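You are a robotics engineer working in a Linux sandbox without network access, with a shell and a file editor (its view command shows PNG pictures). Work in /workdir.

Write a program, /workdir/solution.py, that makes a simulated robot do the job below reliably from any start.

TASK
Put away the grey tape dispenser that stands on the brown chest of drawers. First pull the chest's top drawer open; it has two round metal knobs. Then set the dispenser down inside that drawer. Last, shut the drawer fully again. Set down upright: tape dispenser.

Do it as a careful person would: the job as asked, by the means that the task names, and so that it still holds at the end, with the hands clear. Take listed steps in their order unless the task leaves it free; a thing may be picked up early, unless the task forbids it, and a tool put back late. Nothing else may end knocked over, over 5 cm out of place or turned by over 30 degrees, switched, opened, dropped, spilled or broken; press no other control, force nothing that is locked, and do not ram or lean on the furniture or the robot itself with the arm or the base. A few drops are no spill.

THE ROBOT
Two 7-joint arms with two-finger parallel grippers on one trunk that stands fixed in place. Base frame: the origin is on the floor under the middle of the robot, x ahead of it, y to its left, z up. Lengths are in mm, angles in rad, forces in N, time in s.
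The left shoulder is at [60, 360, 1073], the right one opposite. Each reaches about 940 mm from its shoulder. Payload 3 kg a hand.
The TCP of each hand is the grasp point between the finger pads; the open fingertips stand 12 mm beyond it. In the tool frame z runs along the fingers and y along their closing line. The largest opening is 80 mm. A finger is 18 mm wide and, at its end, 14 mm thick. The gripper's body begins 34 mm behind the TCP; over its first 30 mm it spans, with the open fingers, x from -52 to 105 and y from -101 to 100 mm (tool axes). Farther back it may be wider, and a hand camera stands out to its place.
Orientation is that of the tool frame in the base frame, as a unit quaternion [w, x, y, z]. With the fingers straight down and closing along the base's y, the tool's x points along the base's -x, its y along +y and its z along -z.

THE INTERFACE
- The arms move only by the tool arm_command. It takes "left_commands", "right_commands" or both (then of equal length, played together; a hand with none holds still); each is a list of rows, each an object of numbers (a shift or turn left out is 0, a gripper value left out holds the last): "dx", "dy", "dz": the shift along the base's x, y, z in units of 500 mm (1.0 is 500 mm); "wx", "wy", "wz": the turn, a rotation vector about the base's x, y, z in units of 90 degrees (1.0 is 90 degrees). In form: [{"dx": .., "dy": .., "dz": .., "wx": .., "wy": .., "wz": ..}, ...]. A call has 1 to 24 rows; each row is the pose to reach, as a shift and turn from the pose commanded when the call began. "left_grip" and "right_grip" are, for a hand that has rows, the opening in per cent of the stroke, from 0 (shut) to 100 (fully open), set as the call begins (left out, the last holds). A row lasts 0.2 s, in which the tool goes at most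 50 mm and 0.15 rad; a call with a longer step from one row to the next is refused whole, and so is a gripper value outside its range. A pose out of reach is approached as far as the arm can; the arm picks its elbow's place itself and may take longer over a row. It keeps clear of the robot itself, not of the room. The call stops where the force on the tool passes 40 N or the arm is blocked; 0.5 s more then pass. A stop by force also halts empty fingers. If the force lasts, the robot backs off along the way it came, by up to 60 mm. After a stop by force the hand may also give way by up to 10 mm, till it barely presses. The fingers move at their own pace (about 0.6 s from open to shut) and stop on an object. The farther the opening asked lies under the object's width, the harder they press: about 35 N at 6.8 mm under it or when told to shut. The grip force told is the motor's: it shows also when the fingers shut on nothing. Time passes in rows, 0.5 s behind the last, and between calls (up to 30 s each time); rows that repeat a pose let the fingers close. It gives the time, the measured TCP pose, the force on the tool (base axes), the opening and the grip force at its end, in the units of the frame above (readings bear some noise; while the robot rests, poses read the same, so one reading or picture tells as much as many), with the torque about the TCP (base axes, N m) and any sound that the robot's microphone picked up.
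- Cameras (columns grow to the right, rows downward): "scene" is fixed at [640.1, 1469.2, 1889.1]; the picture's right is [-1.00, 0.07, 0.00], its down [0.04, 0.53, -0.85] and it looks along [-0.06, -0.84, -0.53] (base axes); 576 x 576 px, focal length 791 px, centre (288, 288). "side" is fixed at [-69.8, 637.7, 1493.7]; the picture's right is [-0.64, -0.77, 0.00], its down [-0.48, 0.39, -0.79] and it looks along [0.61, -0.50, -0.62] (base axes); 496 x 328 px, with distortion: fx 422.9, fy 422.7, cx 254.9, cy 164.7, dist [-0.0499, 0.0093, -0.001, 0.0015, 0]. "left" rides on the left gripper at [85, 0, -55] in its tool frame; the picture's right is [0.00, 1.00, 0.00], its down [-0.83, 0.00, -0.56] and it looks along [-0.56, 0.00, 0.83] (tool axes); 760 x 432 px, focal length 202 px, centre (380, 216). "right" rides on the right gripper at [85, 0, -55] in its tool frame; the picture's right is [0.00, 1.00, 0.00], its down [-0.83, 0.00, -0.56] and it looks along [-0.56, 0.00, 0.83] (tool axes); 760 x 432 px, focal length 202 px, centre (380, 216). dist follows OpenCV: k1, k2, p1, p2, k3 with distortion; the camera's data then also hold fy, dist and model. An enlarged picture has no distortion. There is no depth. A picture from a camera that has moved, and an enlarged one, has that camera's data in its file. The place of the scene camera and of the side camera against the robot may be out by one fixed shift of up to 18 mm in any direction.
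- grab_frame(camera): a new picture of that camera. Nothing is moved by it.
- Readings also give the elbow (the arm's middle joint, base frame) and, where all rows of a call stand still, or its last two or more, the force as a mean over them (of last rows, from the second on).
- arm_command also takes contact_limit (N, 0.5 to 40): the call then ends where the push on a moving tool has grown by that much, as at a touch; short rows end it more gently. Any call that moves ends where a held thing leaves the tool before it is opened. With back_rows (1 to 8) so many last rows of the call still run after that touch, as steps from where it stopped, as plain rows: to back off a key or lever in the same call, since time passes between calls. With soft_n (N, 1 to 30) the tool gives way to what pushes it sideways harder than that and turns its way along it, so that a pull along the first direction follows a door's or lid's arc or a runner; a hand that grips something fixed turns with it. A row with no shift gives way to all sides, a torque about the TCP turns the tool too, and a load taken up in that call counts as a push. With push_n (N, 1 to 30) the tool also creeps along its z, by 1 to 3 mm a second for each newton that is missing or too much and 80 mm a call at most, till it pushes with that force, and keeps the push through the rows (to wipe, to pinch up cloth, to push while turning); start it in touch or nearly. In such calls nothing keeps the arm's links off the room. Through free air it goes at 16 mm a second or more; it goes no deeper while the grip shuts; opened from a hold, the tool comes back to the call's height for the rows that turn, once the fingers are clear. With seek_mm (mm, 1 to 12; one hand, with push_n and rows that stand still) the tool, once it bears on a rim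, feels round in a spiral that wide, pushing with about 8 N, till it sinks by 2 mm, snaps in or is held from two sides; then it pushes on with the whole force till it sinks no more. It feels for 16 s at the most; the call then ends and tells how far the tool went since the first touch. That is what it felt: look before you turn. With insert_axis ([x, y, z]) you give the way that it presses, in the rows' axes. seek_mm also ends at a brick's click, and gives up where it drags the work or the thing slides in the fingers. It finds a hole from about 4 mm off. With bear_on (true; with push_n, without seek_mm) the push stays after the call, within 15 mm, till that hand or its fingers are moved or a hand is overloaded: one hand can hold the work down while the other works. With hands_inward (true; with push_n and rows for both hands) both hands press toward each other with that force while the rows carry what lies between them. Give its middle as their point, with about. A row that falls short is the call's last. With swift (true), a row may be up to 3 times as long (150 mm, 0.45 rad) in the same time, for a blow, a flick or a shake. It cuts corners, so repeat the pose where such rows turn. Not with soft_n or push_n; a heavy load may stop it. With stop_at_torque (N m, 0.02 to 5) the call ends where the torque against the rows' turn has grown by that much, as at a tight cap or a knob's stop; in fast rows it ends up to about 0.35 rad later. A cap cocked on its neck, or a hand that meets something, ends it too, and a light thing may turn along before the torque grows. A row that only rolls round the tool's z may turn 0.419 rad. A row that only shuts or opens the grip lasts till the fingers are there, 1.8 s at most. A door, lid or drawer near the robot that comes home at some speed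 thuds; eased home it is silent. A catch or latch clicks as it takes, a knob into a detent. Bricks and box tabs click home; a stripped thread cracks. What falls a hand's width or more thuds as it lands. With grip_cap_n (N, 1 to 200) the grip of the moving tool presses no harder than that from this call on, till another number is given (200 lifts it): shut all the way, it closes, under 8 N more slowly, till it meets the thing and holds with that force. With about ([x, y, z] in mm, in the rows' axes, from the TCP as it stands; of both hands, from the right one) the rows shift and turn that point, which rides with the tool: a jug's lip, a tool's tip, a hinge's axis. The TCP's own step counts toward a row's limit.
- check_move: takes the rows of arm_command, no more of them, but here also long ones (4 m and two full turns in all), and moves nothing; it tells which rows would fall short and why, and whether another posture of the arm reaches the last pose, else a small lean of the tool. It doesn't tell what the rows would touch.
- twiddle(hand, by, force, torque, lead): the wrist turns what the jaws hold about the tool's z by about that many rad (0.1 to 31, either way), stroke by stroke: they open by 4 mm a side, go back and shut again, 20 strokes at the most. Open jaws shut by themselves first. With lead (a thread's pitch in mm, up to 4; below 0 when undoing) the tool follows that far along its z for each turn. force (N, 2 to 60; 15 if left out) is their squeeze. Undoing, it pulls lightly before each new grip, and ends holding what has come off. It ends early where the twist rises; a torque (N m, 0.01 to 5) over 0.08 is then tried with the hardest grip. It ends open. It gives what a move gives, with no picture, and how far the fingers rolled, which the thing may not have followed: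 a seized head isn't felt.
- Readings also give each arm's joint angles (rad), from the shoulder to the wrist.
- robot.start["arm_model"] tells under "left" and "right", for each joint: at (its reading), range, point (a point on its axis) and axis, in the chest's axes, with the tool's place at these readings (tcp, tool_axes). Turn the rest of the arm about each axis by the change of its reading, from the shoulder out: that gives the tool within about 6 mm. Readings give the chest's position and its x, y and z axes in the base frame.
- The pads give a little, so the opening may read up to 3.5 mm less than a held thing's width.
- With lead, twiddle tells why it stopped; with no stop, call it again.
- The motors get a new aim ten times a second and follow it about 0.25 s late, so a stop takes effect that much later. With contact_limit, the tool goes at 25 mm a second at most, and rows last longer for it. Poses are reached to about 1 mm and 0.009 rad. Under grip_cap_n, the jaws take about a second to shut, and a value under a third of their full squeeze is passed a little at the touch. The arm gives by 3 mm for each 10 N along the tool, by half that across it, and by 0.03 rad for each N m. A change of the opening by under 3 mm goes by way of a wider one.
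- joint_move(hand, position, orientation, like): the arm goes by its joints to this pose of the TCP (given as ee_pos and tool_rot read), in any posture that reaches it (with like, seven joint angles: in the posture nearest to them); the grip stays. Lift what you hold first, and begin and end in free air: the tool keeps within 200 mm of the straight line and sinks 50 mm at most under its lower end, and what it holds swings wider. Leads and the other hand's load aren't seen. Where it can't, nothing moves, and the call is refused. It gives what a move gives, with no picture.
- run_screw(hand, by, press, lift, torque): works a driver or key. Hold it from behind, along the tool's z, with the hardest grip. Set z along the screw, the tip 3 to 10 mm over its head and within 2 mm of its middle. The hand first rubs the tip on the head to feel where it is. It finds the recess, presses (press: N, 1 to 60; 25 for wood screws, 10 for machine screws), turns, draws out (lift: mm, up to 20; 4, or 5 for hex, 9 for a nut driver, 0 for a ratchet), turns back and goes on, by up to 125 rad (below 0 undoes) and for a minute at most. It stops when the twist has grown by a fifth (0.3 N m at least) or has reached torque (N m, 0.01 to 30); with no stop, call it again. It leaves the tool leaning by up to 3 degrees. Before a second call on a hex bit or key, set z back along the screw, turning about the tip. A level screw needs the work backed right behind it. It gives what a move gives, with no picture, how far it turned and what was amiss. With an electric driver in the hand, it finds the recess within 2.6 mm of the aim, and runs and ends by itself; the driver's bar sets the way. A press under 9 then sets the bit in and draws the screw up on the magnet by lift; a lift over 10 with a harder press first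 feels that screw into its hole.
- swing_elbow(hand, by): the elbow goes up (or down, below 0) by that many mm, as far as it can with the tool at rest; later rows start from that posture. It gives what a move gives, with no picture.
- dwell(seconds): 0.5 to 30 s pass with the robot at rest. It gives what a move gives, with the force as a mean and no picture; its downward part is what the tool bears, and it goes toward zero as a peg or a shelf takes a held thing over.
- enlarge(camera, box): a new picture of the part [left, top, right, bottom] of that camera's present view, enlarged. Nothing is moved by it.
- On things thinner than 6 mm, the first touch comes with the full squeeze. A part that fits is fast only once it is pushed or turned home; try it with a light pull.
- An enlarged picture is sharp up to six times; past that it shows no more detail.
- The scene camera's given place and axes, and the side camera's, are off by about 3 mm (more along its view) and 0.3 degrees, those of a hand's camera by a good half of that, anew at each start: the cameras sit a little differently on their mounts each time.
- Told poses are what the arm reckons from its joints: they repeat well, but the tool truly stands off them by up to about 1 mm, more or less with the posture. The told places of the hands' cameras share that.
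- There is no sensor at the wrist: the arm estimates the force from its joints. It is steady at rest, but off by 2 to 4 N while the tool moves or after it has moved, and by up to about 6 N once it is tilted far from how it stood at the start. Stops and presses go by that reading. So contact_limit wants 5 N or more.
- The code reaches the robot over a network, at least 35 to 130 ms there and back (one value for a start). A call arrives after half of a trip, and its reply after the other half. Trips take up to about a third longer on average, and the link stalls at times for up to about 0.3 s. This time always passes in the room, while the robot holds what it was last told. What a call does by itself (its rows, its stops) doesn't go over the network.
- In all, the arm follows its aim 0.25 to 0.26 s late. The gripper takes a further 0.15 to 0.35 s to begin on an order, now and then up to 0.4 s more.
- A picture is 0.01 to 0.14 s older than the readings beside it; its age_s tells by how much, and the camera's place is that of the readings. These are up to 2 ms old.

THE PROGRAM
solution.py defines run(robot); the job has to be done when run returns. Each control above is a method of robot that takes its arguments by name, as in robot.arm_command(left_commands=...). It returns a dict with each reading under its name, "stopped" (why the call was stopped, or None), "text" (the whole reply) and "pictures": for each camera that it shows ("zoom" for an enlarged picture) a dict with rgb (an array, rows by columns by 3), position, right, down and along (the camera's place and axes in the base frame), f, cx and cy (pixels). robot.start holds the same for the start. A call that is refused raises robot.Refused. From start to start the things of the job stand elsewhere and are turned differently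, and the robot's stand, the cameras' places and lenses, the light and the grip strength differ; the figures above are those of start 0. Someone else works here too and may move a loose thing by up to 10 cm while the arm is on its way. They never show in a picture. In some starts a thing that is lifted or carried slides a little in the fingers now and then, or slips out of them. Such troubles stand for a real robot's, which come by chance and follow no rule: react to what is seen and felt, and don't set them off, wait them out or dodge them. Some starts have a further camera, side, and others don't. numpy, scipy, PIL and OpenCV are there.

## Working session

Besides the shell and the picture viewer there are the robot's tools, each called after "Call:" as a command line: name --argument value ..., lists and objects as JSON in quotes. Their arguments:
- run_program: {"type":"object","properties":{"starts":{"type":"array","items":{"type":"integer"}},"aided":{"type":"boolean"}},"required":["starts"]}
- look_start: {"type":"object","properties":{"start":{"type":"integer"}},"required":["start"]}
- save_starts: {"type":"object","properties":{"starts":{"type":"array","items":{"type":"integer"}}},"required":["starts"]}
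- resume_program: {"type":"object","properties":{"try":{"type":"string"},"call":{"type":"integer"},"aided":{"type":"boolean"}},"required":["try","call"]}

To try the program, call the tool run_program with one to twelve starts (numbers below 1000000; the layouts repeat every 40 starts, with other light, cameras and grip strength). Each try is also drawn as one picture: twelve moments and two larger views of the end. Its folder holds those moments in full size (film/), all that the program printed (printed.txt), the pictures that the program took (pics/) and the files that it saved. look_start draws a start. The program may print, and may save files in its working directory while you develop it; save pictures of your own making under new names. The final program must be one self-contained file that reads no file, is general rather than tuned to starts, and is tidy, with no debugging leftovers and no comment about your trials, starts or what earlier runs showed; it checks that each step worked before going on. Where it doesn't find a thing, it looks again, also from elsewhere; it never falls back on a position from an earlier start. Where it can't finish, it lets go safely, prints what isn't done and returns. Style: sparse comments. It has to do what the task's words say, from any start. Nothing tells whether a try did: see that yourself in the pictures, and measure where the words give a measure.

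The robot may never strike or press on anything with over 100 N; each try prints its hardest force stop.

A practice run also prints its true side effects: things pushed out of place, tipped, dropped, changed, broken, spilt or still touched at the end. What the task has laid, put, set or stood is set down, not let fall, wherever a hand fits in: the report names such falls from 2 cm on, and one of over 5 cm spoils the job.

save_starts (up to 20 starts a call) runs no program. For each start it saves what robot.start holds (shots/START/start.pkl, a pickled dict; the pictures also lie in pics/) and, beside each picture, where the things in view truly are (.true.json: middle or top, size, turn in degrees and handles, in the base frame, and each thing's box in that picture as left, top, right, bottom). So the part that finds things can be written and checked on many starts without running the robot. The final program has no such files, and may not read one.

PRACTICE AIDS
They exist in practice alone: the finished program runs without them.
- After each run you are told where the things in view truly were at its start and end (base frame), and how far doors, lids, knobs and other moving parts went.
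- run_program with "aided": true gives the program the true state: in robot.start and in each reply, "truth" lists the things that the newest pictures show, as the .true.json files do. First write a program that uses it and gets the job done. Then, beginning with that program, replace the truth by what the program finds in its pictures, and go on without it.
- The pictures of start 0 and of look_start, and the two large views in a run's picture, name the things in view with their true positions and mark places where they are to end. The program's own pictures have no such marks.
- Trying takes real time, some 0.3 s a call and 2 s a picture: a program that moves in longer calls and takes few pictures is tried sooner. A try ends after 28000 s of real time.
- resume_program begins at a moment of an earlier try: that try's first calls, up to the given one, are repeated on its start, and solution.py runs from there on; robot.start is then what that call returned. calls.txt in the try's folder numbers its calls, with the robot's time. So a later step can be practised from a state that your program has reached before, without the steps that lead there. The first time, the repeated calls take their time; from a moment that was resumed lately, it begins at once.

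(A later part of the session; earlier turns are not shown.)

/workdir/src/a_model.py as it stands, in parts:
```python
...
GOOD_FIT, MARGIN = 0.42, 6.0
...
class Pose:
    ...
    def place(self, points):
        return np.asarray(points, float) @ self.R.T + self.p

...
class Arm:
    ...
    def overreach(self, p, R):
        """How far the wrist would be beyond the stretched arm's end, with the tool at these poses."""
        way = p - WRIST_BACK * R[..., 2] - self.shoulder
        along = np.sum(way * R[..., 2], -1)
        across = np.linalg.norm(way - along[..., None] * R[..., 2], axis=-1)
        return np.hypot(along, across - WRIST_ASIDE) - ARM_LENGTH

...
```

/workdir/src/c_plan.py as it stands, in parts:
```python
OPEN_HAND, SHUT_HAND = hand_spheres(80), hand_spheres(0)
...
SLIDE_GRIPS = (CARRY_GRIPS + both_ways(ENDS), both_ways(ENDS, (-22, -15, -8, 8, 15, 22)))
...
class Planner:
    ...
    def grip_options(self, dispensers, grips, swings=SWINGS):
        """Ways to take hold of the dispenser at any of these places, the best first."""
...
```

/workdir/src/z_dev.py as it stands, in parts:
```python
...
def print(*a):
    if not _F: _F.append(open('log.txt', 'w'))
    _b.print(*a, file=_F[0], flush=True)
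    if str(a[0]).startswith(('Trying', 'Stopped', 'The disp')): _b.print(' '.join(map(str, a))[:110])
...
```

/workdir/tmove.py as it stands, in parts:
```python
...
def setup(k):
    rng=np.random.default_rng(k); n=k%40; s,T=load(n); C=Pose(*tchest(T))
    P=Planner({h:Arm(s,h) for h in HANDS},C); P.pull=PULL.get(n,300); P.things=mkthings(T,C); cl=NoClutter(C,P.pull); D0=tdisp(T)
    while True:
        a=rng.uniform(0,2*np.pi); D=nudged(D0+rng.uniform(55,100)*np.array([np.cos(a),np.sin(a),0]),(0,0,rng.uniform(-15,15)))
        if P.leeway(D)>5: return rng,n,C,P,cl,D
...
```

```bash
cd /workdir && cat src/b_vision.py src/b2_vision.py
```

```text
def corners(low, high):
    return np.array(list(itertools.product(*zip(low, high))), float)


def fill(image, pixels, value):
    if len(pixels):
        outline = cv2.convexHull(np.clip(pixels * 16, -1e6, 1e6).astype(np.int32))
        cv2.fillConvexPoly(image, outline, value, shift=4)


def ramp(values, low, high):
    return np.clip((values - low) / (high - low), 0, 1)


def grid(*axes):
    return np.stack(np.meshgrid(*axes, indexing="ij"), -1)


class View:
    """A hand camera's picture, with the hand's own parts marked as unseen."""

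    def __init__(self, picture, tool, opening):
        self.origin = np.array(picture["position"], float)
        self.axes = np.array([picture[k] for k in ("right", "down", "along")], float)
        self.f, self.centre = picture["f"], np.array([picture["cx"], picture["cy"]]) - 0.5
        self.log = np.log(cv2.GaussianBlur(picture["rgb"].astype("f4"), (0, 0), max(0.8, self.f / 500)) + 6)
        self.red = self.log[..., 0] - self.log[..., 1]
        self.yellow = self.log[..., 1] - self.log[..., 2] - 0.6 * self.red
        self.seen = np.ones(self.red.shape, "f4")
        parts = [corners((-35, -105, -75), (19, 105, -34))]
        finger = ((11, 0, 18, -8, 14), (12, 0, 18, -8, -6), (13, 7, 33, -35, -24))
        for side in (-1, 1):
            inner = side * (opening / 2 - 2)
            tip, knuckle, root = (corners((-x, inner + side * y0, z0), (x, inner + side * y1, z1))
                                  for x, y0, y1, z0, z1 in finger)
            parts += [tip, np.vstack([knuckle, root])]
        for part in parts:
            fill(self.seen, self.project(tool.place(part)), 0)

    def classify(self, red, yellow, chest):
        """Rates each pixel as wood, tape and green, given the colour of the chest's top."""
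        points = chest.place(top_points(8, 0))
        self.top = np.zeros_like(self.seen)
        fill(self.top, self.project(points[(points - self.origin) @ self.axes[2] > 20]), 1)
        self.green = self.seen * ramp(red - self.red, 0.40, 0.52)
        self.tape = self.seen * ramp(self.yellow - yellow, 0.10, 0.20) * ramp(self.red - red, -0.32, -0.27)
        self.tape *= 1 - cv2.dilate(self.green, np.ones((5, 5)))
        self.wood = self.seen * ramp(self.red - red, -0.14, -0.07) * (1 - self.tape)

    def project(self, points):
        inside = (points - self.origin) @ self.axes.T
        return self.centre + self.f * inside[..., :2] / np.maximum(inside[..., 2:], 1e-3)

    def sample(self, image, points):
        """The image's values at these points of the room; 0 outside the picture."""
        pixels = np.clip(self.project(points), -9, 9999).astype("f4")
        values = cv2.remap(image, pixels.reshape(-1, pixels.shape[-2], 2), None, cv2.INTER_LINEAR)
        return values.reshape(pixels.shape[:-1] + image.shape[2:])

    def sees(self, points):
        return self.sample(self.seen, points) > 0.99


def contrast(steps):
    square = np.sum(steps ** 2, -1)
    return square / (square + 0.2 ** 2)


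def rough_chest(views):
    """The place where a rectangle of the top's size is best outlined, its front toward the robot."""
    cell, centre, span = 6.0, np.array([650.0, 0.0, TOP_Z]), 165
    line = np.arange(-span, span + 1) * cell
    points = centre + grid(line, line, [0])[:, :, 0]
    field = np.zeros(points.shape[:2] + (2,), "f4")
    for view in views:
        flat = cv2.GaussianBlur(view.sample(view.log, points), (0, 0), 1.0)
        dx, dy = np.gradient(3 * flat, axis=(0, 1))
        doubled = np.dstack([np.sum(dx * dx - dy * dy, -1), np.sum(2 * dx * dy, -1)])
        weight = ndimage.binary_erosion(view.sees(points), iterations=3)
        field += doubled * (weight / (np.sum(dx * dx + dy * dy, -1) + 0.2 ** 2))[..., None]
    deep, wide = round((TOP_BACK - TOP_FRONT) / cell / 2), round(TOP_HALF / cell)
    best = (-np.inf, None)
    for heading in np.arange(-90, 90, 1.5):
        twice = np.radians(2 * heading)
        across = np.float32(field @ [np.cos(twice), np.sin(twice)])
        across = cv2.warpAffine(across, cv2.getRotationMatrix2D((span, span), -heading, 1), across.shape)
        long_sides, ends = cv2.blur(across, (2 * wide, 1)), -cv2.blur(across, (1, 2 * deep))
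        score = sum(np.sqrt(np.maximum(np.roll(edge, sign * reach, axis), 0)) for sign in (-1, 1)
                    for edge, reach, axis in ((long_sides, deep, 0), (ends, wide, 1)))
        at = np.unravel_index(score.argmax(), score.shape)
        if score[at] > best[0]:
            R = turn(UP, heading)
            middle = centre + R @ [line[at[0]], line[at[1]], -TOP_Z]
            R = R if middle @ R[:, 0] > 0 else R @ turn(UP, 180)
            best = (score[at], Pose(middle - R[:, 0] * (TOP_FRONT + TOP_BACK) / 2, R))
    return best[1]


def edge_support(views, chest, reach):
    """For each side of the top, how plainly the pictures show an edge along it."""
    rim = np.array([(TOP_FRONT, -TOP_HALF), (TOP_BACK, -TOP_HALF), (TOP_BACK, TOP_HALF), (TOP_FRONT, TOP_HALF)])
    rim, along = np.column_stack([rim, [TOP_Z] * 4]), np.linspace(0.03, 0.97, 60)[:, None]
    sides = np.roll(rim, -1, 0) - rim
    outward = unit(np.cross(sides, UP)) @ chest.R.T
    points = chest.place(rim[:, None] + along * sides[:, None])
    total, count = np.zeros(4), np.full(4, 20.0)
    for view in views:
        facing = np.sum((view.origin - points[:, 0]) * outward, 1) > 0
        outline = points - (facing * BEVEL)[:, None, None] * UP
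        sight = outline - view.origin
        step = unit(np.cross(sight, (sides @ chest.R.T)[:, None])) * (sight @ view.axes[2])[..., None] * reach / view.f
        seen = view.sees(outline + 2 * step) & view.sees(outline - 2 * step)
        change = view.sample(view.log, outline + step) - view.sample(view.log, outline - step)
        total += np.sum(seen * contrast(change), 1)
        count += seen.sum(1)
    return total / count


def nudged(pose, x):
    return Pose(pose.p + turn(UP, pose.heading) @ [x[0], x[1], 0], turn(UP, x[2]) @ pose.R)


def climb(score, steps):
    """The offsets, searched for in steps of about this size, at which the score is highest."""
    simplex = np.vstack([np.zeros(len(steps)), np.eye(len(steps))])
    found = optimize.minimize(lambda x: -score(x * steps), simplex[0], method="Nelder-Mead",
                              options=dict(initial_simplex=simplex, xatol=0.03, fatol=np.inf))
    return found.x * steps


def find_chest(views):
    chest = rough_chest(views)
    for reach in (3, 1.5):
        chest = nudged(chest, climb(lambda x: edge_support(views, nudged(chest, x), reach).sum(),
                                    reach * np.array([1, 1, 0.15])))
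    return chest, edge_support(views, chest, 2)


def ring(count):
    angles = np.linspace(0, 2 * np.pi, count, endpoint=False)
    return np.column_stack([np.cos(angles), np.sin(angles)])


def spot_knob(view, guess, inward, within):
    """The point beside the guess on whose line of sight a knob's head lies, or None."""
    if not view.sees(guess[None])[0]:
        return None
    sight = unit(guess - view.origin)
    along = unit(inward - sight * (inward @ sight))
    across = np.cross(sight, along)
    short = np.hypot(KNOB_RADIUS * (inward @ sight), KNOB_DEPTH * (inward @ along))
    outline = ring(40) @ np.array([KNOB_RADIUS * across, short * along])
    normal = unit(ring(40) @ np.array([short * across, KNOB_RADIUS * along]))
    step = 1.5 * normal * max(1, np.linalg.norm(guess - view.origin) / view.f)
    line = np.arange(-within, within + 0.1, 0.75)
    places = guess + grid(line, line).reshape(-1, 2) @ np.array([across, along])
    inner, outer = (view.sample(view.log, places[:, None] + outline + s * step) for s in (-1, 1))
    seen = view.sees(places[:, None] + outline + step)
    greyer = np.clip((outer - inner) @ [1, -0.5, -0.5] / 0.1, -1, 1)
    score = np.mean(seen * (contrast(outer - inner) + greyer), 1) / 2
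    return places[score.argmax()] if score.max() > 0.5 else None


def meet(sightings, guess, trust):
    """The point nearest to the lines of sight, drawn toward the guess axis by axis."""
    matrix = guess.R @ np.diag(trust) @ guess.R.T
    vector = matrix @ guess.p
    for origin, point in sightings:
        sight = unit(point - origin)
        across = (np.eye(3) - np.outer(sight, sight)) * 150 / np.linalg.norm(point - origin)
        matrix, vector = matrix + across, vector + across @ point
    return np.linalg.solve(matrix, vector)


def top_points(cell, inset):
    return grid(np.arange(TOP_FRONT + inset, TOP_BACK - inset, cell),
                np.arange(inset - TOP_HALF, TOP_HALF - inset, cell), [TOP_Z])[:, :, 0]


def wood_colour(views, chest):
    points = chest.place(top_points(10, 10))
    samples = np.vstack([view.sample(np.dstack([view.red, view.yellow]), points)[view.sees(points)] for view in views])
    return np.percentile(samples, 60, axis=0) if len(samples) > 300 else None


def prism(outline, low, high):
    return np.array([(x, y, z) for x, z in outline for y in (low, high)], float)


SIDES = [np.vstack([WALL[(WALL[:, 0] >= a) & (WALL[:, 0] <= b)], [(a, 0), (b, 0)]])
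         for a, b in ((-75, -50), (-50, -36), (-36, 0), (0, 75))]
BODY = [prism(side, -HALF_WIDTH, HALF_WIDTH) for side in SIDES]
TAPE = [prism(ROLL_AT + ROLL_RADIUS * ring(14), -TAPE_HALF, TAPE_HALF),
        prism([CUTTER, ROLL_AT + (-5, ROLL_RADIUS)], -TAPE_HALF, TAPE_HALF)]
NEAR = {s: [prism(side, 21 * s, HALF_WIDTH * s) for side in SIDES] + [prism(ROLL_AT + 16 * ring(8), 10 * s, 21 * s)]
        for s in (-1, 1)}
SHAPE = np.vstack(BODY + TAPE)
# It rests on its foot, on either side or on the cutter's end.
RESTS = [Pose([0, 0, 0], np.eye(3)), *(Pose([0, 55 * s, HALF_WIDTH], turn([s, 0, 0], 90)) for s in (-1, 1)),
         Pose([55, 0, HALF_LENGTH], turn([0, 1, 0], -90))]


class Sighting:
    """The part of a picture round a place, for comparing with drawings of the dispenser."""

    def __init__(self, view, place):
        pixels = view.project(place + corners((-120, -120, -50), (120, 120, 40)))
        size = np.array(view.seen.shape[::-1])
        self.view, self.corner = view, np.clip(pixels.min(0), 0, size - 4).astype(int)
        end = np.clip(pixels.max(0), self.corner + 4, size).astype(int)
        crop = np.s_[self.corner[1]:end[1], self.corner[0]:end[0]]
        self.tape, self.seen, log = view.tape[crop], view.seen[crop], view.log[crop]
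        wood, grey = view.wood[crop] + view.green[crop], log.mean(-1)
        other = self.seen - wood - self.tape
        if place[2] > TOP_Z:
            wood, other = wood * ramp(grey - np.percentile(grey, 60), -0.8, -0.5), other * view.top[crop]
        else:
            other = other * (1 - 1.5 * ramp(grey - np.percentile(grey, 75), -0.3, -0.1))
        self.gain = (0.4 * (other - wood) - self.tape, 2 * self.tape - wood)
        self.mm = max((place - view.origin) @ view.axes[2], 60) / view.f
        blur = max(0.5, 1.2 / self.mm)
        slope = np.concatenate(np.gradient(cv2.GaussianBlur(log, (0, 0), blur), axis=(0, 1)), -1)
        self.edges = self.seen * contrast(2 * np.hypot(blur, 1) * slope)

    def drawing(self, pose):
        image = np.zeros(self.seen.shape, np.uint8)
        side = pose.local(self.view.origin)[1]
        near = NEAR[np.sign(side)] if abs(side) > 21 else []
        for parts, label in ((BODY, 1), (TAPE, 2), (near, 1)):
            for part in parts:
                fill(image, self.view.project(pose.place(part)) - self.corner, label)
        return image

    def score(self, pose):
        image = self.drawing(pose)
        areas = self.gain[0][image == 1].sum() + self.gain[1][image == 2].sum()
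        return self.mm ** 2 * areas + 4 * self.mm * (self.edges - 0.4 * self.seen)[borders(image)].sum()

    def shares(self, pose):
        """How much of the drawing's tape and of its borders the picture bears out, and how much there is."""
        image = self.drawing(pose)
        drawn, line = (image == 2) * self.seen, borders(image)
        tape = np.array([np.minimum(drawn, self.tape).sum(), np.maximum(drawn, self.tape * (image > 0)).sum()])
        return np.array([self.mm ** 2 * tape, self.mm * np.array([self.edges[line].sum(), self.seen[line].sum()])])


def borders(image):
    return cv2.morphologyEx(image, cv2.MORPH_GRADIENT, cv2.getStructuringElement(cv2.MORPH_CROSS, (3, 3))) > 0


def fit_dispenser(views, poses, step=5):
    """The best pose near one of the given ones, and how well it fits, up to 1."""
    sightings = [Sighting(view, poses[0].p + 50 * UP) for view in views]

    def score(pose):
        return sum(s.score(pose) for s in sightings)

    def refined(pose, size):
        return nudged(pose, climb(lambda x: score(nudged(pose, x)), size * np.array([1.0, 0.7, 1.0])))

    best = refined(max((refined(pose, step) for pose in sorted(poses, key=score)[-3:]), key=score), step / 2)
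    borne_out, drawn = sum(s.shares(best) for s in sightings).T
    return best, np.sqrt(np.prod(borne_out / np.maximum(drawn, 200)))


def drawer_opening(pull):
    return (INSIDE_X - pull, -INSIDE_HALF), (TOP_FRONT, INSIDE_HALF)


def wall_gap(dispenser, chest, pull):
    body = chest.local(dispenser.place(SHAPE))[:, :2]
    return -box_distance(body, (INSIDE_X - pull, -INSIDE_HALF), (TOP_BACK, INSIDE_HALF)).max()


def find_dispenser(views, chest, pull):
    """The dispenser, standing on the top or resting in the open drawer, and how well it fits."""
    def possible(pose, tolerance):
        return not in_drawer(pose) or wall_gap(pose, chest, pull) > -tolerance

    found = []
    top, drawer = (TOP_Z, TOP_FRONT, TOP_BACK, TOP_HALF), (FLOOR_Z, INSIDE_X - pull, FACE_X + 60, INSIDE_HALF)
    for (level, front, back, half), rest in [(top, RESTS[0])] + [(drawer, rest) for rest in RESTS]:
        height = max(50, rest.place((ROLL_AT[0], 0, 0))[2])
        points = chest.place(grid(np.arange(front, back, 4), np.arange(-half, half, 4), [level + height])[:, :, 0])
        votes = sum(np.sqrt(cv2.GaussianBlur(view.sample(view.tape, points), (0, 0), 6)) for view in views)
        middle = points[np.unravel_index(votes.argmax(), votes.shape)] - height * UP
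        seeds = [nudged(Pose(middle, turn(UP, a)), (x, 0, 0)) @ rest
                 for a in range(0, 360, 15) for x in (-35, -10, 15, 40)]
        pose, fit = fit_dispenser(views, [seed for seed in seeds if possible(seed, 20)] or seeds, 8)
        if upright(pose):
            pose, fit = fit_dispenser(views, [pose, nudged(pose, (6, 0, 180))])
        found.append((pose, fit * possible(pose, 14)))
    return max(found, key=lambda result: result[1])


def upright(dispenser):
    return dispenser.R[2, 2] > 0.9


def in_drawer(dispenser):
    return bool(dispenser.p[2] < FRONT_TOP)


def stowed(dispenser):
    return upright(dispenser) and in_drawer(dispenser)


def blank_out(image, view, dispenser):
    fill(image, view.project(dispenser.place(corners((-82, -36, 0), (82, 36, 66)))), 0)


def shade_gains(view, chest, dispenser):
    """For each shade, how far each pixel speaks for a thing of that shade on the top."""
    points, grey = chest.place(top_points(10, 10)), view.log.mean(-1)
    shown = view.sample(grey, points)[view.sees(points)]
    light = grey - np.median(shown if len(shown) else grey)
    top = view.top.copy()
    blank_out(top, view, dispenser)
    plain = (1 - view.wood - view.tape) * (1 - view.green)
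    shades = dict(pale=plain * ramp(light, 0.1, 0.4), green=view.green,
                  dark=np.maximum(plain * ramp(-light, -0.1, 0.2), ramp(-light, 0.4, 0.6) * (1 - view.green)))
    return {name: view.seen * top * (shade - 0.7 * view.wood * (1 - shade)) for name, shade in shades.items()}


def fit_thing(views, gains, chest, boxes):
    """Where on the top this shape covers the most gain, and the mean gain that it covers."""
    parts = [corners(*box) for box in boxes]
    size = np.vstack(parts).max(0)

    def covered(pose):
        total = np.zeros(2)
        for view, gain in zip(views, gains):
            image = np.zeros(gain.shape, np.uint8)
            for part in parts:
                fill(image, view.project(pose.place(part)), 1)
            area = cv2.countNonZero(image) * max((pose.p - view.origin) @ view.axes[2] / view.f, 0) ** 2
            total += area * np.array([cv2.mean(gain, image)[0], cv2.mean(view.seen, image)[0]])
        return total

    points = chest.place(top_points(6, 10))
    votes = sum(view.sample(gain, points + z * UP)
                for view, gain in zip(views, gains) for z in np.linspace(0.2, 0.8, 4) * size[2])
    middle = points[np.unravel_index(cv2.GaussianBlur(votes, (0, 0), size[1] / 12).argmax(), votes.shape)]
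    pose = Pose(middle, chest.R)
    for step in (12, 4):
        pose = max((nudged(pose, (0, 0, a)) for a in range(0, 360, 15)), key=lambda pose: covered(pose)[0])
        pose = nudged(pose, climb(lambda x: covered(nudged(pose, x))[0], step * np.ones(3)))
    gain, area = covered(pose)
    return pose, gain / max(area, 2000)


class Things:
    """The other things on the top."""

    def __init__(self, views, chest, dispenser):
        gains = [shade_gains(view, chest, dispenser) for view in views]
        self.found = []
        for shade, boxes in THINGS.items():
            pose, fit = fit_thing(views, [gain[shade] for gain in gains], chest, boxes)
            if fit > 0.1:
                self.found.append((chest.inverse() @ pose, boxes))

    def distance(self, points):
        nearest = np.full(points.shape[:-1], 999.0)
        for pose, boxes in self.found:
            at = pose.local(points)
            near = np.abs(at).max(-1) < 220
            nearest[near] = np.minimum.reduce([nearest[near]] + [box_distance(at[near], *box) for box in boxes])
        return nearest


class Clutter:
    """What lies on the open drawer's floor, as a cost for having the dispenser somewhere."""
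    CELL = 3.0

    def __init__(self, views, chest, pull, dispenser):
        low, high = drawer_opening(pull)
        lines = np.arange(low[0], high[0] + 30, self.CELL), np.arange(low[1], high[1], self.CELL)
        cells = grid(*lines, [FLOOR_Z + 3])[:, :, 0]
        self.chest, self.corner, points = chest, cells[0, 0], chest.place(cells)
        marks, looks = np.zeros(cells.shape[:2]), np.zeros(cells.shape[:2])
        for view in views:
            eye = chest.local(view.origin)
            rim = eye + (cells - eye) * (eye[2] - TOP_Z) / (eye[2] - FLOOR_Z)
            seen = view.seen.copy()
            blank_out(seen, view, dispenser)
            told = ((view.sample(seen, points) > 0.99) & (box_distance(rim[..., :2], low, high) < -4)
                    & (box_distance(cells[..., :2], low, (999, high[1])) < -6))
            edges = np.linalg.norm(ndimage.morphological_gradient(view.sample(view.log, points), (3, 3, 1)), axis=-1)
            marks, looks = marks + told * (edges > 0.25), looks + told
        self.marked = ndimage.binary_opening(marks > 0.4 * looks, np.ones((2, 2)))
        self.field = ndimage.distance_transform_edt(np.pad(~self.marked, (0, 1), constant_values=True)) * self.CELL

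    def __call__(self, spot):
        spans = np.linspace(-75, 75, 16), np.linspace(-29, 29, 7), np.linspace(0, 60, 7)
        level = [span if abs(up) < 0.5 else [0] for span, up in zip(spans, spot.R[2])]
        foot = self.chest.local(spot.place(grid(*level)))
        at = np.clip((foot - self.corner)[..., :2] / self.CELL, 0, np.array(self.marked.shape) - 1).astype(int)
        gaps = self.field[at[..., 0], at[..., 1]]
        return 3 * ramp(-gaps.min(), -30, -5) + 20 * ramp(np.sum(gaps < 4), 0, 3)
```

```bash
cd /workdir && cat tmove.py; cat /tmp/mv.txt | tail -40; cat src/z_dev.py; nproc
```

```text
"""offline: dispenser moved by somebody; can the planner get it into a carry?"""
from tv import *
from tall import NoClutter
from multiprocessing import Pool
np.set_printoptions(suppress=True,linewidth=200,precision=0)
PULL={k:260 for k in (0,3,20,24,29,30,34)}
def mkthings(T,C):
    t=Things.__new__(Things); t.found=[]
    for sh,name in dict(pale='mug',dark='hole punch',green='folded cleaning cloth').items():
        if name in T: t.found.append((C.inverse()@nudged(Pose([*T[name]['centre'][:2],880],turn(UP,T[name]['yaw'])),(-19*(sh=='pale'),0,0)),THINGS[sh]))
    loc={}
    if 'folded cleaning cloth' not in T: t.found.append((Pose([242,-270,880],turn(UP,-90)),THINGS['green']))
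    if 'hole punch' not in T and 'mug' in T:
        m=C.local(T['mug']['centre']); t.found.append((Pose([m[0]+173,m[1]-120,880],np.eye(3)),THINGS['dark']))
    return t
def setup(k):
    rng=np.random.default_rng(k); n=k%40; s,T=load(n); C=Pose(*tchest(T))
    P=Planner({h:Arm(s,h) for h in HANDS},C); P.pull=PULL.get(n,300); P.things=mkthings(T,C); cl=NoClutter(C,P.pull); D0=tdisp(T)
    while True:
        a=rng.uniform(0,2*np.pi); D=nudged(D0+rng.uniform(55,100)*np.array([np.cos(a),np.sin(a),0]),(0,0,rng.uniform(-15,15)))
        if P.leeway(D)>5: return rng,n,C,P,cl,D
def one(k,verbose=False):
    rng,n,C,P,cl,D=setup(k)
    def d(D):
        sh=min((a.shoulder for a in P.arms.values()),key=lambda s:np.linalg.norm(D.p-s)); v=D.p-sh
        return '%s far%.0f ang%.0f gap%.0f'%(C.local(D.p)[:2],np.linalg.norm(v[:2]),(D.heading-np.degrees(np.arctan2(v[1],v[0]))+180)%360-180,P.leeway(D))
    out=[d(D)]; tm=0
    for step in range(8):
        t0=time.time()
        if P.grip_options([D],CARRY_GRIPS) and (FAST or P.carry_options(D,cl)): out.append('OK'); break
        o=P.slide_options(D,cl)
        if o: D=o[0][-1]; out.append('slide%d'%abs(o[0][-2].roll))
        else:
            o=P.fingertip_options(D,cl) if PUSH else []
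            if not o: out.append('STUCK'); break
            _,hand,q,route,rolling=o[0]
            tip=route[1].back(-12).p; shift=route[2].p-route[1].p
            best=min(pushes(D),key=lambda p:np.linalg.norm((p[0]-tip-p[1]*20)[:2])+np.linalg.norm(p[2]+7*p[1]-shift)*3); D=best[3]; out.append('push%.0f'%np.linalg.norm(best[2]))
        D=nudged(D,rng.normal(size=3)*[2,2,3]); tm=max(tm,time.time()-t0)
        if PUSH: out.append('('+d(D)+')')
    return ' '.join(map(str,[k,'lay',n,*out,'| max %.0fs'%tm]))
FAST=True; PUSH='P' in sys.argv[1:2]
if __name__=='__main__':
    cv2.setNumThreads(1)
    ks=eval(sys.argv[2])
    for l in Pool(2).imap(one,ks): print(l,flush=True)
440 lay 0 [272. -75.] far783 ang36 gap40 OK | max 0s
441 lay 1 [220.  19.] far916 ang144 gap16 STUCK | max 0s
442 lay 2 [ 84. -24.] far653 ang-66 gap12 OK | max 0s
443 lay 3 [266. -74.] far777 ang-9 gap74 OK | max 0s
444 lay 4 [ 148. -147.] far915 ang-155 gap14 OK | max 0s
445 lay 5 [286.   8.] far849 ang-143 gap106 OK | max 0s
446 lay 6 [204. -12.] far891 ang-1 gap50 slide0 OK | max 1s
447 lay 7 [102.  32.] far511 ang90 gap23 OK | max 0s
448 lay 8 [285.  -3.] far913 ang156 gap29 OK | max 0s
449 lay 9 [148.  64.] far866 ang18 gap79 OK | max 0s
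450 lay 10 [118.   1.] far694 ang27 gap49 OK | max 0s
451 lay 11 [281. 103.] far848 ang176 gap9 OK | max 0s
452 lay 12 [110.  35.] far897 ang-102 gap29 OK | max 0s
453 lay 13 [217.  27.] far928 ang-142 gap78 slide0 OK | max 2s
454 lay 14 [233.  98.] far714 ang-89 gap13 slide8 OK | max 1s
455 lay 15 [69. 69.] far786 ang-7 gap23 OK | max 0s
456 lay 16 [63. 90.] far742 ang-56 gap12 OK | max 0s
457 lay 17 [120. 148.] far742 ang-95 gap72 OK | max 0s
458 lay 18 [94. 18.] far794 ang51 gap15 OK | max 0s
459 lay 19 [152.  27.] far607 ang134 gap75 OK | max 0s
460 lay 20 [237. -39.] far762 ang-175 gap93 OK | max 0s
461 lay 21 [160. 159.] far490 ang47 gap8 STUCK | max 0s
462 lay 22 [327.  13.] far869 ang-15 gap66 OK | max 0s
463 lay 23 [113.  77.] far499 ang-112 gap34 OK | max 0s
464 lay 24 [197. -57.] far718 ang-27 gap79 OK | max 0s
465 lay 25 [ 201. -106.] far941 ang161 gap15 slide0 OK | max 1s
466 lay 26 [100. -49.] far938 ang121 gap62 slide22 OK | max 1s
467 lay 27 [130. 207.] far752 ang92 gap28 OK | max 0s
468 lay 28 [140. -18.] far870 ang98 gap90 slide0 OK | max 1s
469 lay 29 [109. -68.] far632 ang-97 gap52 OK | max 0s
470 lay 30 [243. -87.] far751 ang172 gap60 OK | max 0s
471 lay 31 [142. 124.] far809 ang-177 gap32 OK | max 0s
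472 lay 32 [ 244. -141.] far800 ang-6 gap10 OK | max 0s
473 lay 33 [202. -12.] far768 ang-136 gap23 OK | max 0s
474 lay 34 [  91. -151.] far588 ang-178 gap11 OK | max 0s
475 lay 35 [215. -37.] far920 ang-59 gap77 slide22 OK | max 3s
476 lay 36 [192. -42.] far890 ang57 gap74 slide0 OK | max 2s
477 lay 37 [144.  -0.] far878 ang-151 gap69 OK | max 0s
478 lay 38 [155.  25.] far905 ang-170 gap91 OK | max 0s
479 lay 39 [184.  14.] far861 ang96 gap41 slide0 OK | max 2s


# ---- development only
import pickle as _pk, time as _tm
np.set_printoptions(suppress=True, linewidth=220, precision=1)
_LOG = []
import builtins as _b
_F = []
def print(*a):
    if not _F: _F.append(open('log.txt', 'w'))
    _b.print(*a, file=_F[0], flush=True)
    if str(a[0]).startswith(('Trying', 'Stopped', 'The disp')): _b.print(' '.join(map(str, a))[:110])
_TRUTH = {}
_call = Body.call
def _c(self, control, **a):
    try:
        r = _call(self, control, **a)
    except Failure as f:
        print('   !!', f); raise
    for t in r.get('truth') or []: _TRUTH[t['name']] = t
    h = a.get('hand') or a.get('camera') or ('left' if 'left_commands' in a else 'right')
    if control == 'grab_frame':
        _LOG.append(dict(hand=h, picture=dict(r['pictures'][h]), p=self.pose(h).p, R=self.pose(h).R, opening=self.opening(h), truth=r.get('truth'), clock=self.state['clock']))
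        t = [t for t in r.get('truth') or [] if t['name'] == 'tape dispenser']
        print('  %.1f view#%d %s' % (self.state['clock'], len(_LOG) - 1, h), *[(x['centre'], x['yaw'], x['tilt'], x['foot_top_z']) for x in t])
    else:
        extra = {k: v for k, v in a.items() if k.endswith('grip') or k in ('contact_limit', 'push_n')}
        print('  %.1f %s %s' % (r['clock'], control[:5], h[0]), self.pose(h).p, 'F', self.force(h), 'op', self.opening(h), 'ff', self.state[h + '_finger_force'], 'T%s' % _TRUTH.get('tape dispenser', {}).get('tilt'), 'q', self.joints(h), np.round(a['like'], 1) if 'like' in a else '', extra or '', r['stopped'] or '', 'SHORT' if 'short' in r['text'] or 'reach' in r['text'] else '')
        if r['stopped'] or 'heard' in r['text']: print('     TEXT', [l for l in r['text'].split('\n') if not l.startswith(('left', 'right', 'chest', 'clock'))])
    return r
Body.call = _c
def _show(v):
    if isinstance(v, Pose): return '<%s %.1f>' % (v.p, v.heading)
    if isinstance(v, (tuple, list)) and not isinstance(v, Grip): return '(' + ', '.join(_show(x) for x in v[:7]) + ')'
    if isinstance(v, np.ndarray): return str(np.round(v, 2).tolist())
    if isinstance(v, float): return '%.2f' % v
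    return str(v)[:70]
def _wrap(owner, name, first=False):
    f = owner[name] if isinstance(owner, dict) else getattr(owner, name)
    def g(*a, **k):
        t = _tm.process_time(); r = f(*a, **k)
        print('*', name, _show((len(r), r[0]) if first and r else r), '%.1fs' % (_tm.process_time() - t)); return r
    if isinstance(owner, dict): owner[name] = g
    else: setattr(owner, name, g)
for _n in ('find_chest', 'spot_knob', 'fit_dispenser', 'find_dispenser'): _wrap(globals(), _n)
for _n in ('knob_options', 'carry_options', 'slide_options', 'fingertip_options'): _wrap(Planner, _n, True)
for _n in ('pass_knob',): _wrap(Job, _n)
_ti = Things.__init__
_ft = fit_thing; _FITS = []
def fit_thing(*a):
    _FITS.append(_ft(*a)); return _FITS[-1]
def _t(self, views, chest, *a):
    _ti(self, views, chest, *a); o = '* things'
    for sh, (pose, fit) in zip(THINGS, _FITS[-3:]):
        t = _TRUTH.get(dict(pale='mug', dark='hole punch', green='folded cleaning cloth')[sh])
        if t:
            e = nudged(Pose([*t['centre'][:2], 880], turn(UP, t['yaw'])), (-19 * (sh == 'pale'), 0, 0)).inverse() @ pose
            o += ' | %s err %s %.0f fit %.2f' % (sh, e.p[:2], e.heading if sh != 'green' else (e.heading + 45) % 90 - 45, fit)
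        else: o += ' | %s at %s fit %.2f' % (sh, chest.local(pose.p)[:2], fit)
    print(o)
Things.__init__ = _t
_init = Job.__init__
def _i(self, robot):
    _init(self, robot); globals()['_JOB'] = self
Job.__init__ = _i
_run = run
def run(robot):
    try:
        _run(robot)
    finally:
        P = _JOB.planner
        _pk.dump(dict(log=_LOG, wood=_JOB.wood, chest=P and (P.chest.p, P.chest.R)), open('log.pkl', 'wb'))
2
```

```bash
cd /workdir && grep STUCK /tmp/mv.txt; cat tv.py | head -40; cat tall.py; cat tpush3.py
```

```text
26 lay 26 [110. -49.] far946 ang113 gap70 STUCK | max 0s
41 lay 1 [193. -98.] far954 ang92 gap15 STUCK | max 0s
53 lay 13 [213. -58.] far999 ang174 gap71 STUCK | max 0s
65 lay 25 [263. -81.] far979 ang-169 gap34 STUCK | max 0s
66 lay 26 [  62. -155.] far955 ang112 gap19 STUCK | max 0s
93 lay 13 [198. -61.] far986 ang179 gap70 STUCK | max 0s
106 lay 26 [  71. -118.] far944 ang112 gap30 STUCK | max 0s
133 lay 13 [193. -63.] far983 ang176 gap66 STUCK | max 0s
138 lay 18 [199. -72.] far926 ang69 gap47 STUCK | max 0s
143 lay 23 [188. 181.] far445 ang-121 gap10 STUCK | max 0s
147 lay 27 [258.  92.] far916 ang83 gap16 STUCK | max 0s
173 lay 13 [220. -27.] far979 ang-146 gap100 STUCK | max 0s
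181 lay 21 [170. 159.] far496 ang57 gap13 STUCK | max 0s
201 lay 1 [203. -78.] far953 ang102 gap32 STUCK | max 0s
205 lay 5 [345. -88.] far962 ang-140 gap46 STUCK | max 0s
218 lay 18 [213. -50.] far930 ang73 gap37 STUCK | max 0s
226 lay 26 [ 79. -36.] far913 ang105 gap35 STUCK | max 0s
266 lay 26 [102. -37.] far934 ang130 gap53 STUCK | max 0s
275 lay 35 [165. -89.] far902 ang-102 gap31 STUCK | max 0s
306 lay 26 [  98. -101.] far960 ang111 gap43 STUCK | max 0s
333 lay 13 [173. -89.] far976 ang-176 gap46 STUCK | max 0s
346 lay 26 [ 99. -19.] far924 ang104 gap56 STUCK | max 0s
372 lay 12 [168.  39.] far918 ang-107 gap40 STUCK | max 0s
409 lay 9 [171. 191.] far760 ang-17 gap19 STUCK | max 0s
413 lay 13 [215. -37.] far985 ang-153 gap85 STUCK | max 0s
441 lay 1 [220.  19.] far916 ang144 gap16 STUCK | max 0s
461 lay 21 [160. 159.] far490 ang47 gap8 STUCK | max 0s
from common import load, chest as tchest, loadpic
import time,sys
exec(open('src/a_model.py').read()+open('src/b_vision.py').read()+open('src/b2_vision.py').read()+open('src/c_plan.py').read())
def tool(s,h):
    w,x,y,z=s[h+'_tool_rot']; return Pose(s[h+'_ee_pos'],Rotation.from_quat([x,y,z,w]).as_matrix())
def sviews(s): return [View(s['pictures'][h],tool(s,h),s[h+'_opening']) for h in HANDS]

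class TrueThings:
    def __init__(s,T,C): s.T,s.C=T,C
    def distance(s,at):
        d=np.full(at.shape[:-1],99.); T,C=s.T,s.C
        if 'mug' in T:
            mg=T['mug']; y=np.radians(mg['yaw']); e=np.array([np.cos(y),np.sin(y),0]); mc=np.array(mg['centre'])-19*e
            d=np.minimum(d,np.minimum(post_distance(at,*C.local(mc)[:2],39,975),post_distance(at,*C.local(mc+60*e)[:2],15,965)))
        if 'hole punch' in T:
            pc=C.local(T['hole punch']['centre']); d=np.minimum(d,box_distance(at,(pc[0]-57,pc[1]-53,880),(pc[0]+57,pc[1]+53,958)))
        return d-MARG
MARG=3
def tdisp(T):
    tt=T['tape dispenser']; return Pose([*tt['centre'][:2],tt['foot_top_z'][0]],turn(UP,tt['yaw']))
"""offline: options in all layouts"""
from tv import *
import tv
from multiprocessing import Pool
np.set_printoptions(suppress=True,linewidth=200,precision=0)
class NoClutter:
    def __init__(s,C,pull): s.C,s.pull=C,pull
    def __call__(s,spot):
        spans = np.linspace(-75, 75, 16), np.linspace(-29, 29, 7), np.linspace(0, 60, 7)
        foot = s.C.local(spot.place(grid(*(span if abs(up) < 0.5 else [0] for span, up in zip(spans, spot.R[2])))))[...,:2]
        g=np.maximum(box_distance(foot,(58-s.pull,-40),(95-s.pull,330)),0)
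        return 3*ramp(-g.min(),-30,-5)+20*ramp(np.sum(g<4),0,3)
def one(n):
    s,T=load(n); C=Pose(*tchest(T)); D=tdisp(T); out=''
    for m in MS:
        tv.MARGIN=m; footprint.cache_clear()
        P=Planner({h:Arm(s,h) for h in HANDS},C); k=P.knob_options()
        out+=' || %2d knob %3d %s'%(m,len(k),k and '%.1f %s %s'%(k[0][0],k[0][1][0],k[0][3:]))
        if not k: continue
        P.pull=min(k[0][3],300); P.things=TrueThings(T,C); cl=NoClutter(C,P.pull)
        o=P.carry_options(D,cl)
        if o: out+=' carry %d %.1f %s'%(len(o),o[0][0],o[0][1][0])
        else:
            o=P.slide_options(D,cl); out+=' SLIDE %d'%len(o)
    return '%2d%s'%(n,out)
if __name__=='__main__':
    MS=[float(a) for a in sys.argv[1:]]; cv2.setNumThreads(1)
    for l in Pool(2).imap(one,range(40)): print(l,flush=True)
"""offline: random landing poses, planner + model, count steps till a carry is possible"""
from tv import *
from tall import NoClutter
from multiprocessing import Pool
np.set_printoptions(suppress=True,linewidth=200,precision=0)
mode=sys.argv[1]; seed=int(sys.argv[2]); N=int(sys.argv[3]); verbose=len(sys.argv)>4
PULL={k:260 for k in (0,3,20,24,29,30,34)}
def one(k):
    rng=np.random.default_rng(k); n=int(rng.integers(40)); s,T=load(n); C=Pose(*tchest(T))
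    P=Planner({h:Arm(s,h) for h in HANDS},C); P.pull=PULL.get(n,300); P.things=TrueThings(T,C); cl=NoClutter(C,P.pull)
    while True:
        if mode=='U': side=0; L=Pose([rng.uniform(-50,10),rng.uniform(-200,200),FLOOR_Z],turn(UP,rng.uniform(0,360)))
        elif mode=='W': side=0; L=Pose([rng.uniform(-220,-30),rng.uniform(-305,-230),FLOOR_Z],turn(UP,rng.uniform(0,360)))
        else: side=rng.choice([1,-1]); L=Pose([rng.uniform(-90,-10) if k%2 else rng.uniform(58-P.pull,-90),rng.uniform(-280,220),FLOOR_Z],turn(UP,rng.uniform(0,360)))
        D=C@L@(Pose([0,36*side,29],turn([side,0,0],90)) if side else Pose([0,0,0],np.eye(3)))
        if P.leeway(D)>3 and cl(D)<10: break
    d=lambda D:'%s%s hd%.0f'%('U' if upright(D) else 'L%+d'%np.sign(D.R[2,1]),C.local(D.place([0,0,36]))[:2],(C.inverse()@D).heading)
    out=[d(D)]; t=time.time(); tm=0
    for step in range(12):
        t0=time.time()
        if upright(D) and P.grip_options([D],CARRY_GRIPS): out.append('OK'); break
        if P.pull==300 and n!=32: P.pull=cl.pull=335; D=D+-35*C.R[:,0]; out.append('open'); continue
        o=P.slide_options(D,cl) if upright(D) else []
        if o: D=o[0][-1]; out.append('slide')
        else:
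            o=P.fingertip_options(D,cl)
            if not o: out.append('STUCK'); break
            _,hand,q,route,rolling=o[0]
            if rolling: D=rolled(D,90); out.append('roll')
            else:
                tip=route[1].back(-12).p; shift=route[2].p-route[1].p
                best=min(pushes(D),key=lambda p:np.linalg.norm((p[0]-tip-p[1]*20)[:2])+np.linalg.norm(p[2]+7*p[1]-shift)*3); D=best[3]; out.append('push%.0f'%np.linalg.norm(best[2]))
        D=nudged(D,rng.normal(size=3)*[2,2,3]); tm=max(tm,time.time()-t0)
        if verbose: out.append(d(D))
    return ' '.join(map(str,[k,'lay',n,'pull',P.pull,*out,'| max %.0fs'%tm]))
if __name__=='__main__':
    cv2.setNumThreads(1)
    for l in Pool(2).imap(one,range(seed,seed+N)): print(l,flush=True)
```

```bash
cd /workdir && cat > /tmp/tst.py <<'EOF'
import sys; sys.path.insert(0,'/workdir')
from tmove import *
KS=[26,41,53,65,66,93,106,133,138,143,147,173,181,201,205,218,226,266,275,306,333,346,372,409,413,441,461]
for k in KS:
    rng,n,C,P,cl,D=setup(k)
    G=SLIDE_GRIPS[0]+SLIDE_GRIPS[1]
    poses=[D@g.pose for g in G]; p=np.array([t.p for t in poses]); R=np.array([t.R for t in poses])
    over=np.min([a.overreach(p,R) for a in P.arms.values()],0)
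    room=(P.room(np.array([t.place(OPEN_HAND[:,:3]) for t in poses]),P.things)-OPEN_HAND[:,3]).min(1)
    bad=np.maximum(over+5,MARGIN-room); i=bad.argmin()
    sh=min((a.shoulder for a in P.arms.values()),key=lambda s:np.linalg.norm(D.p-s)); v=D.p-sh
    print(k,'far%.0f ang%.0f'%(np.linalg.norm(v[:2]),(D.heading-np.degrees(np.arctan2(v[1],v[0]))+180)%360-180),'bad %.0f over %.0f room %.0f'%(bad[i],over[i],room[i]),tuple(G[i]),'nOK',(bad<0).sum(),'grips',len(P.grip_options([D],G)))
EOF
OMP_NUM_THREADS=1 python /tmp/tst.py
```

```text
26 far946 ang113 bad 2 over -3 room 7 (-45, 53, 29, False, -22) nOK 0 grips 0
41 far954 ang92 bad 56 over 51 room -11 (-60, 62, 21, False, -22) nOK 0 grips 0
53 far999 ang174 bad 10 over 5 room -1 (-60, 62, 21, False, 22) nOK 0 grips 0
65 far979 ang-169 bad -1 over -6 room 7 (-60, 53, 29, False, 8) nOK 6 grips 0
66 far955 ang112 bad 48 over 43 room 7 (-32, 53, 29, False, -22) nOK 0 grips 0
93 far986 ang179 bad 5 over 0 room 7 (-60, 53, 29, False, 22) nOK 0 grips 0
106 far944 ang112 bad 38 over 33 room 7 (-32, 53, 29, False, -22) nOK 0 grips 0
133 far983 ang176 bad 2 over -3 room 7 (-60, 53, 29, False, 22) nOK 0 grips 0
138 far926 ang69 bad 20 over 15 room 13 (40, -65, 35, False, -22) nOK 0 grips 0
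143 far445 ang-121 bad -7 over -328 room 13 (20, -65, 35, True, 22) nOK 4 grips 62
147 far916 ang83 bad 36 over 31 room 13 (0, -65, 35, False, -22) nOK 0 grips 0
173 far979 ang-146 bad 6 over 1 room -0 (-60, 62, 21, False, -15) nOK 0 grips 0
181 far496 ang57 bad -2 over -263 room 8 (-22, 53, 29, False, -15) nOK 3 grips 40
201 far953 ang102 bad 25 over 20 room -12 (-60, 62, 21, False, -22) nOK 0 grips 0
205 far962 ang-140 bad -1 over -6 room 7 (-60, 53, 29, False, 22) nOK 1 grips 0
218 far930 ang73 bad 11 over 5 room -5 (-45, 53, 29, False, -22) nOK 0 grips 0
226 far913 ang105 bad -7 over -12 room 15 (-45, 53, 29, False, -8) nOK 5 grips 27
266 far934 ang130 bad -12 over -17 room 19 (-45, 53, 29, False, 0) nOK 11 grips 124
275 far902 ang-102 bad 15 over 10 room 13 (40, -65, 35, False, 22) nOK 0 grips 0
306 far960 ang111 bad 38 over 33 room -1 (-60, 62, 21, False, -22) nOK 0 grips 0
333 far976 ang-176 bad -2 over -10 room 8 (-60, 53, 29, False, -15) nOK 7 grips 0
346 far924 ang104 bad -9 over -20 room 15 (-45, 53, 29, False, -8) nOK 6 grips 42
372 far918 ang-107 bad -2 over -11 room 8 (-60, 53, 29, False, 15) nOK 5 grips 0
409 far760 ang-17 bad 10 over -114 room -4 (25, 10, 39, True, 0) nOK 0 grips 0
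413 far985 ang-153 bad 6 over 1 room -0 (-60, 62, 21, False, -15) nOK 0 grips 0
441 far916 ang144 bad 11 over -28 room -5 (-22, 53, 29, False, -22) nOK 0 grips 0
461 far490 ang47 bad 0 over -229 room 6 (-22, 53, 29, False, -8) nOK 0 grips 0
```

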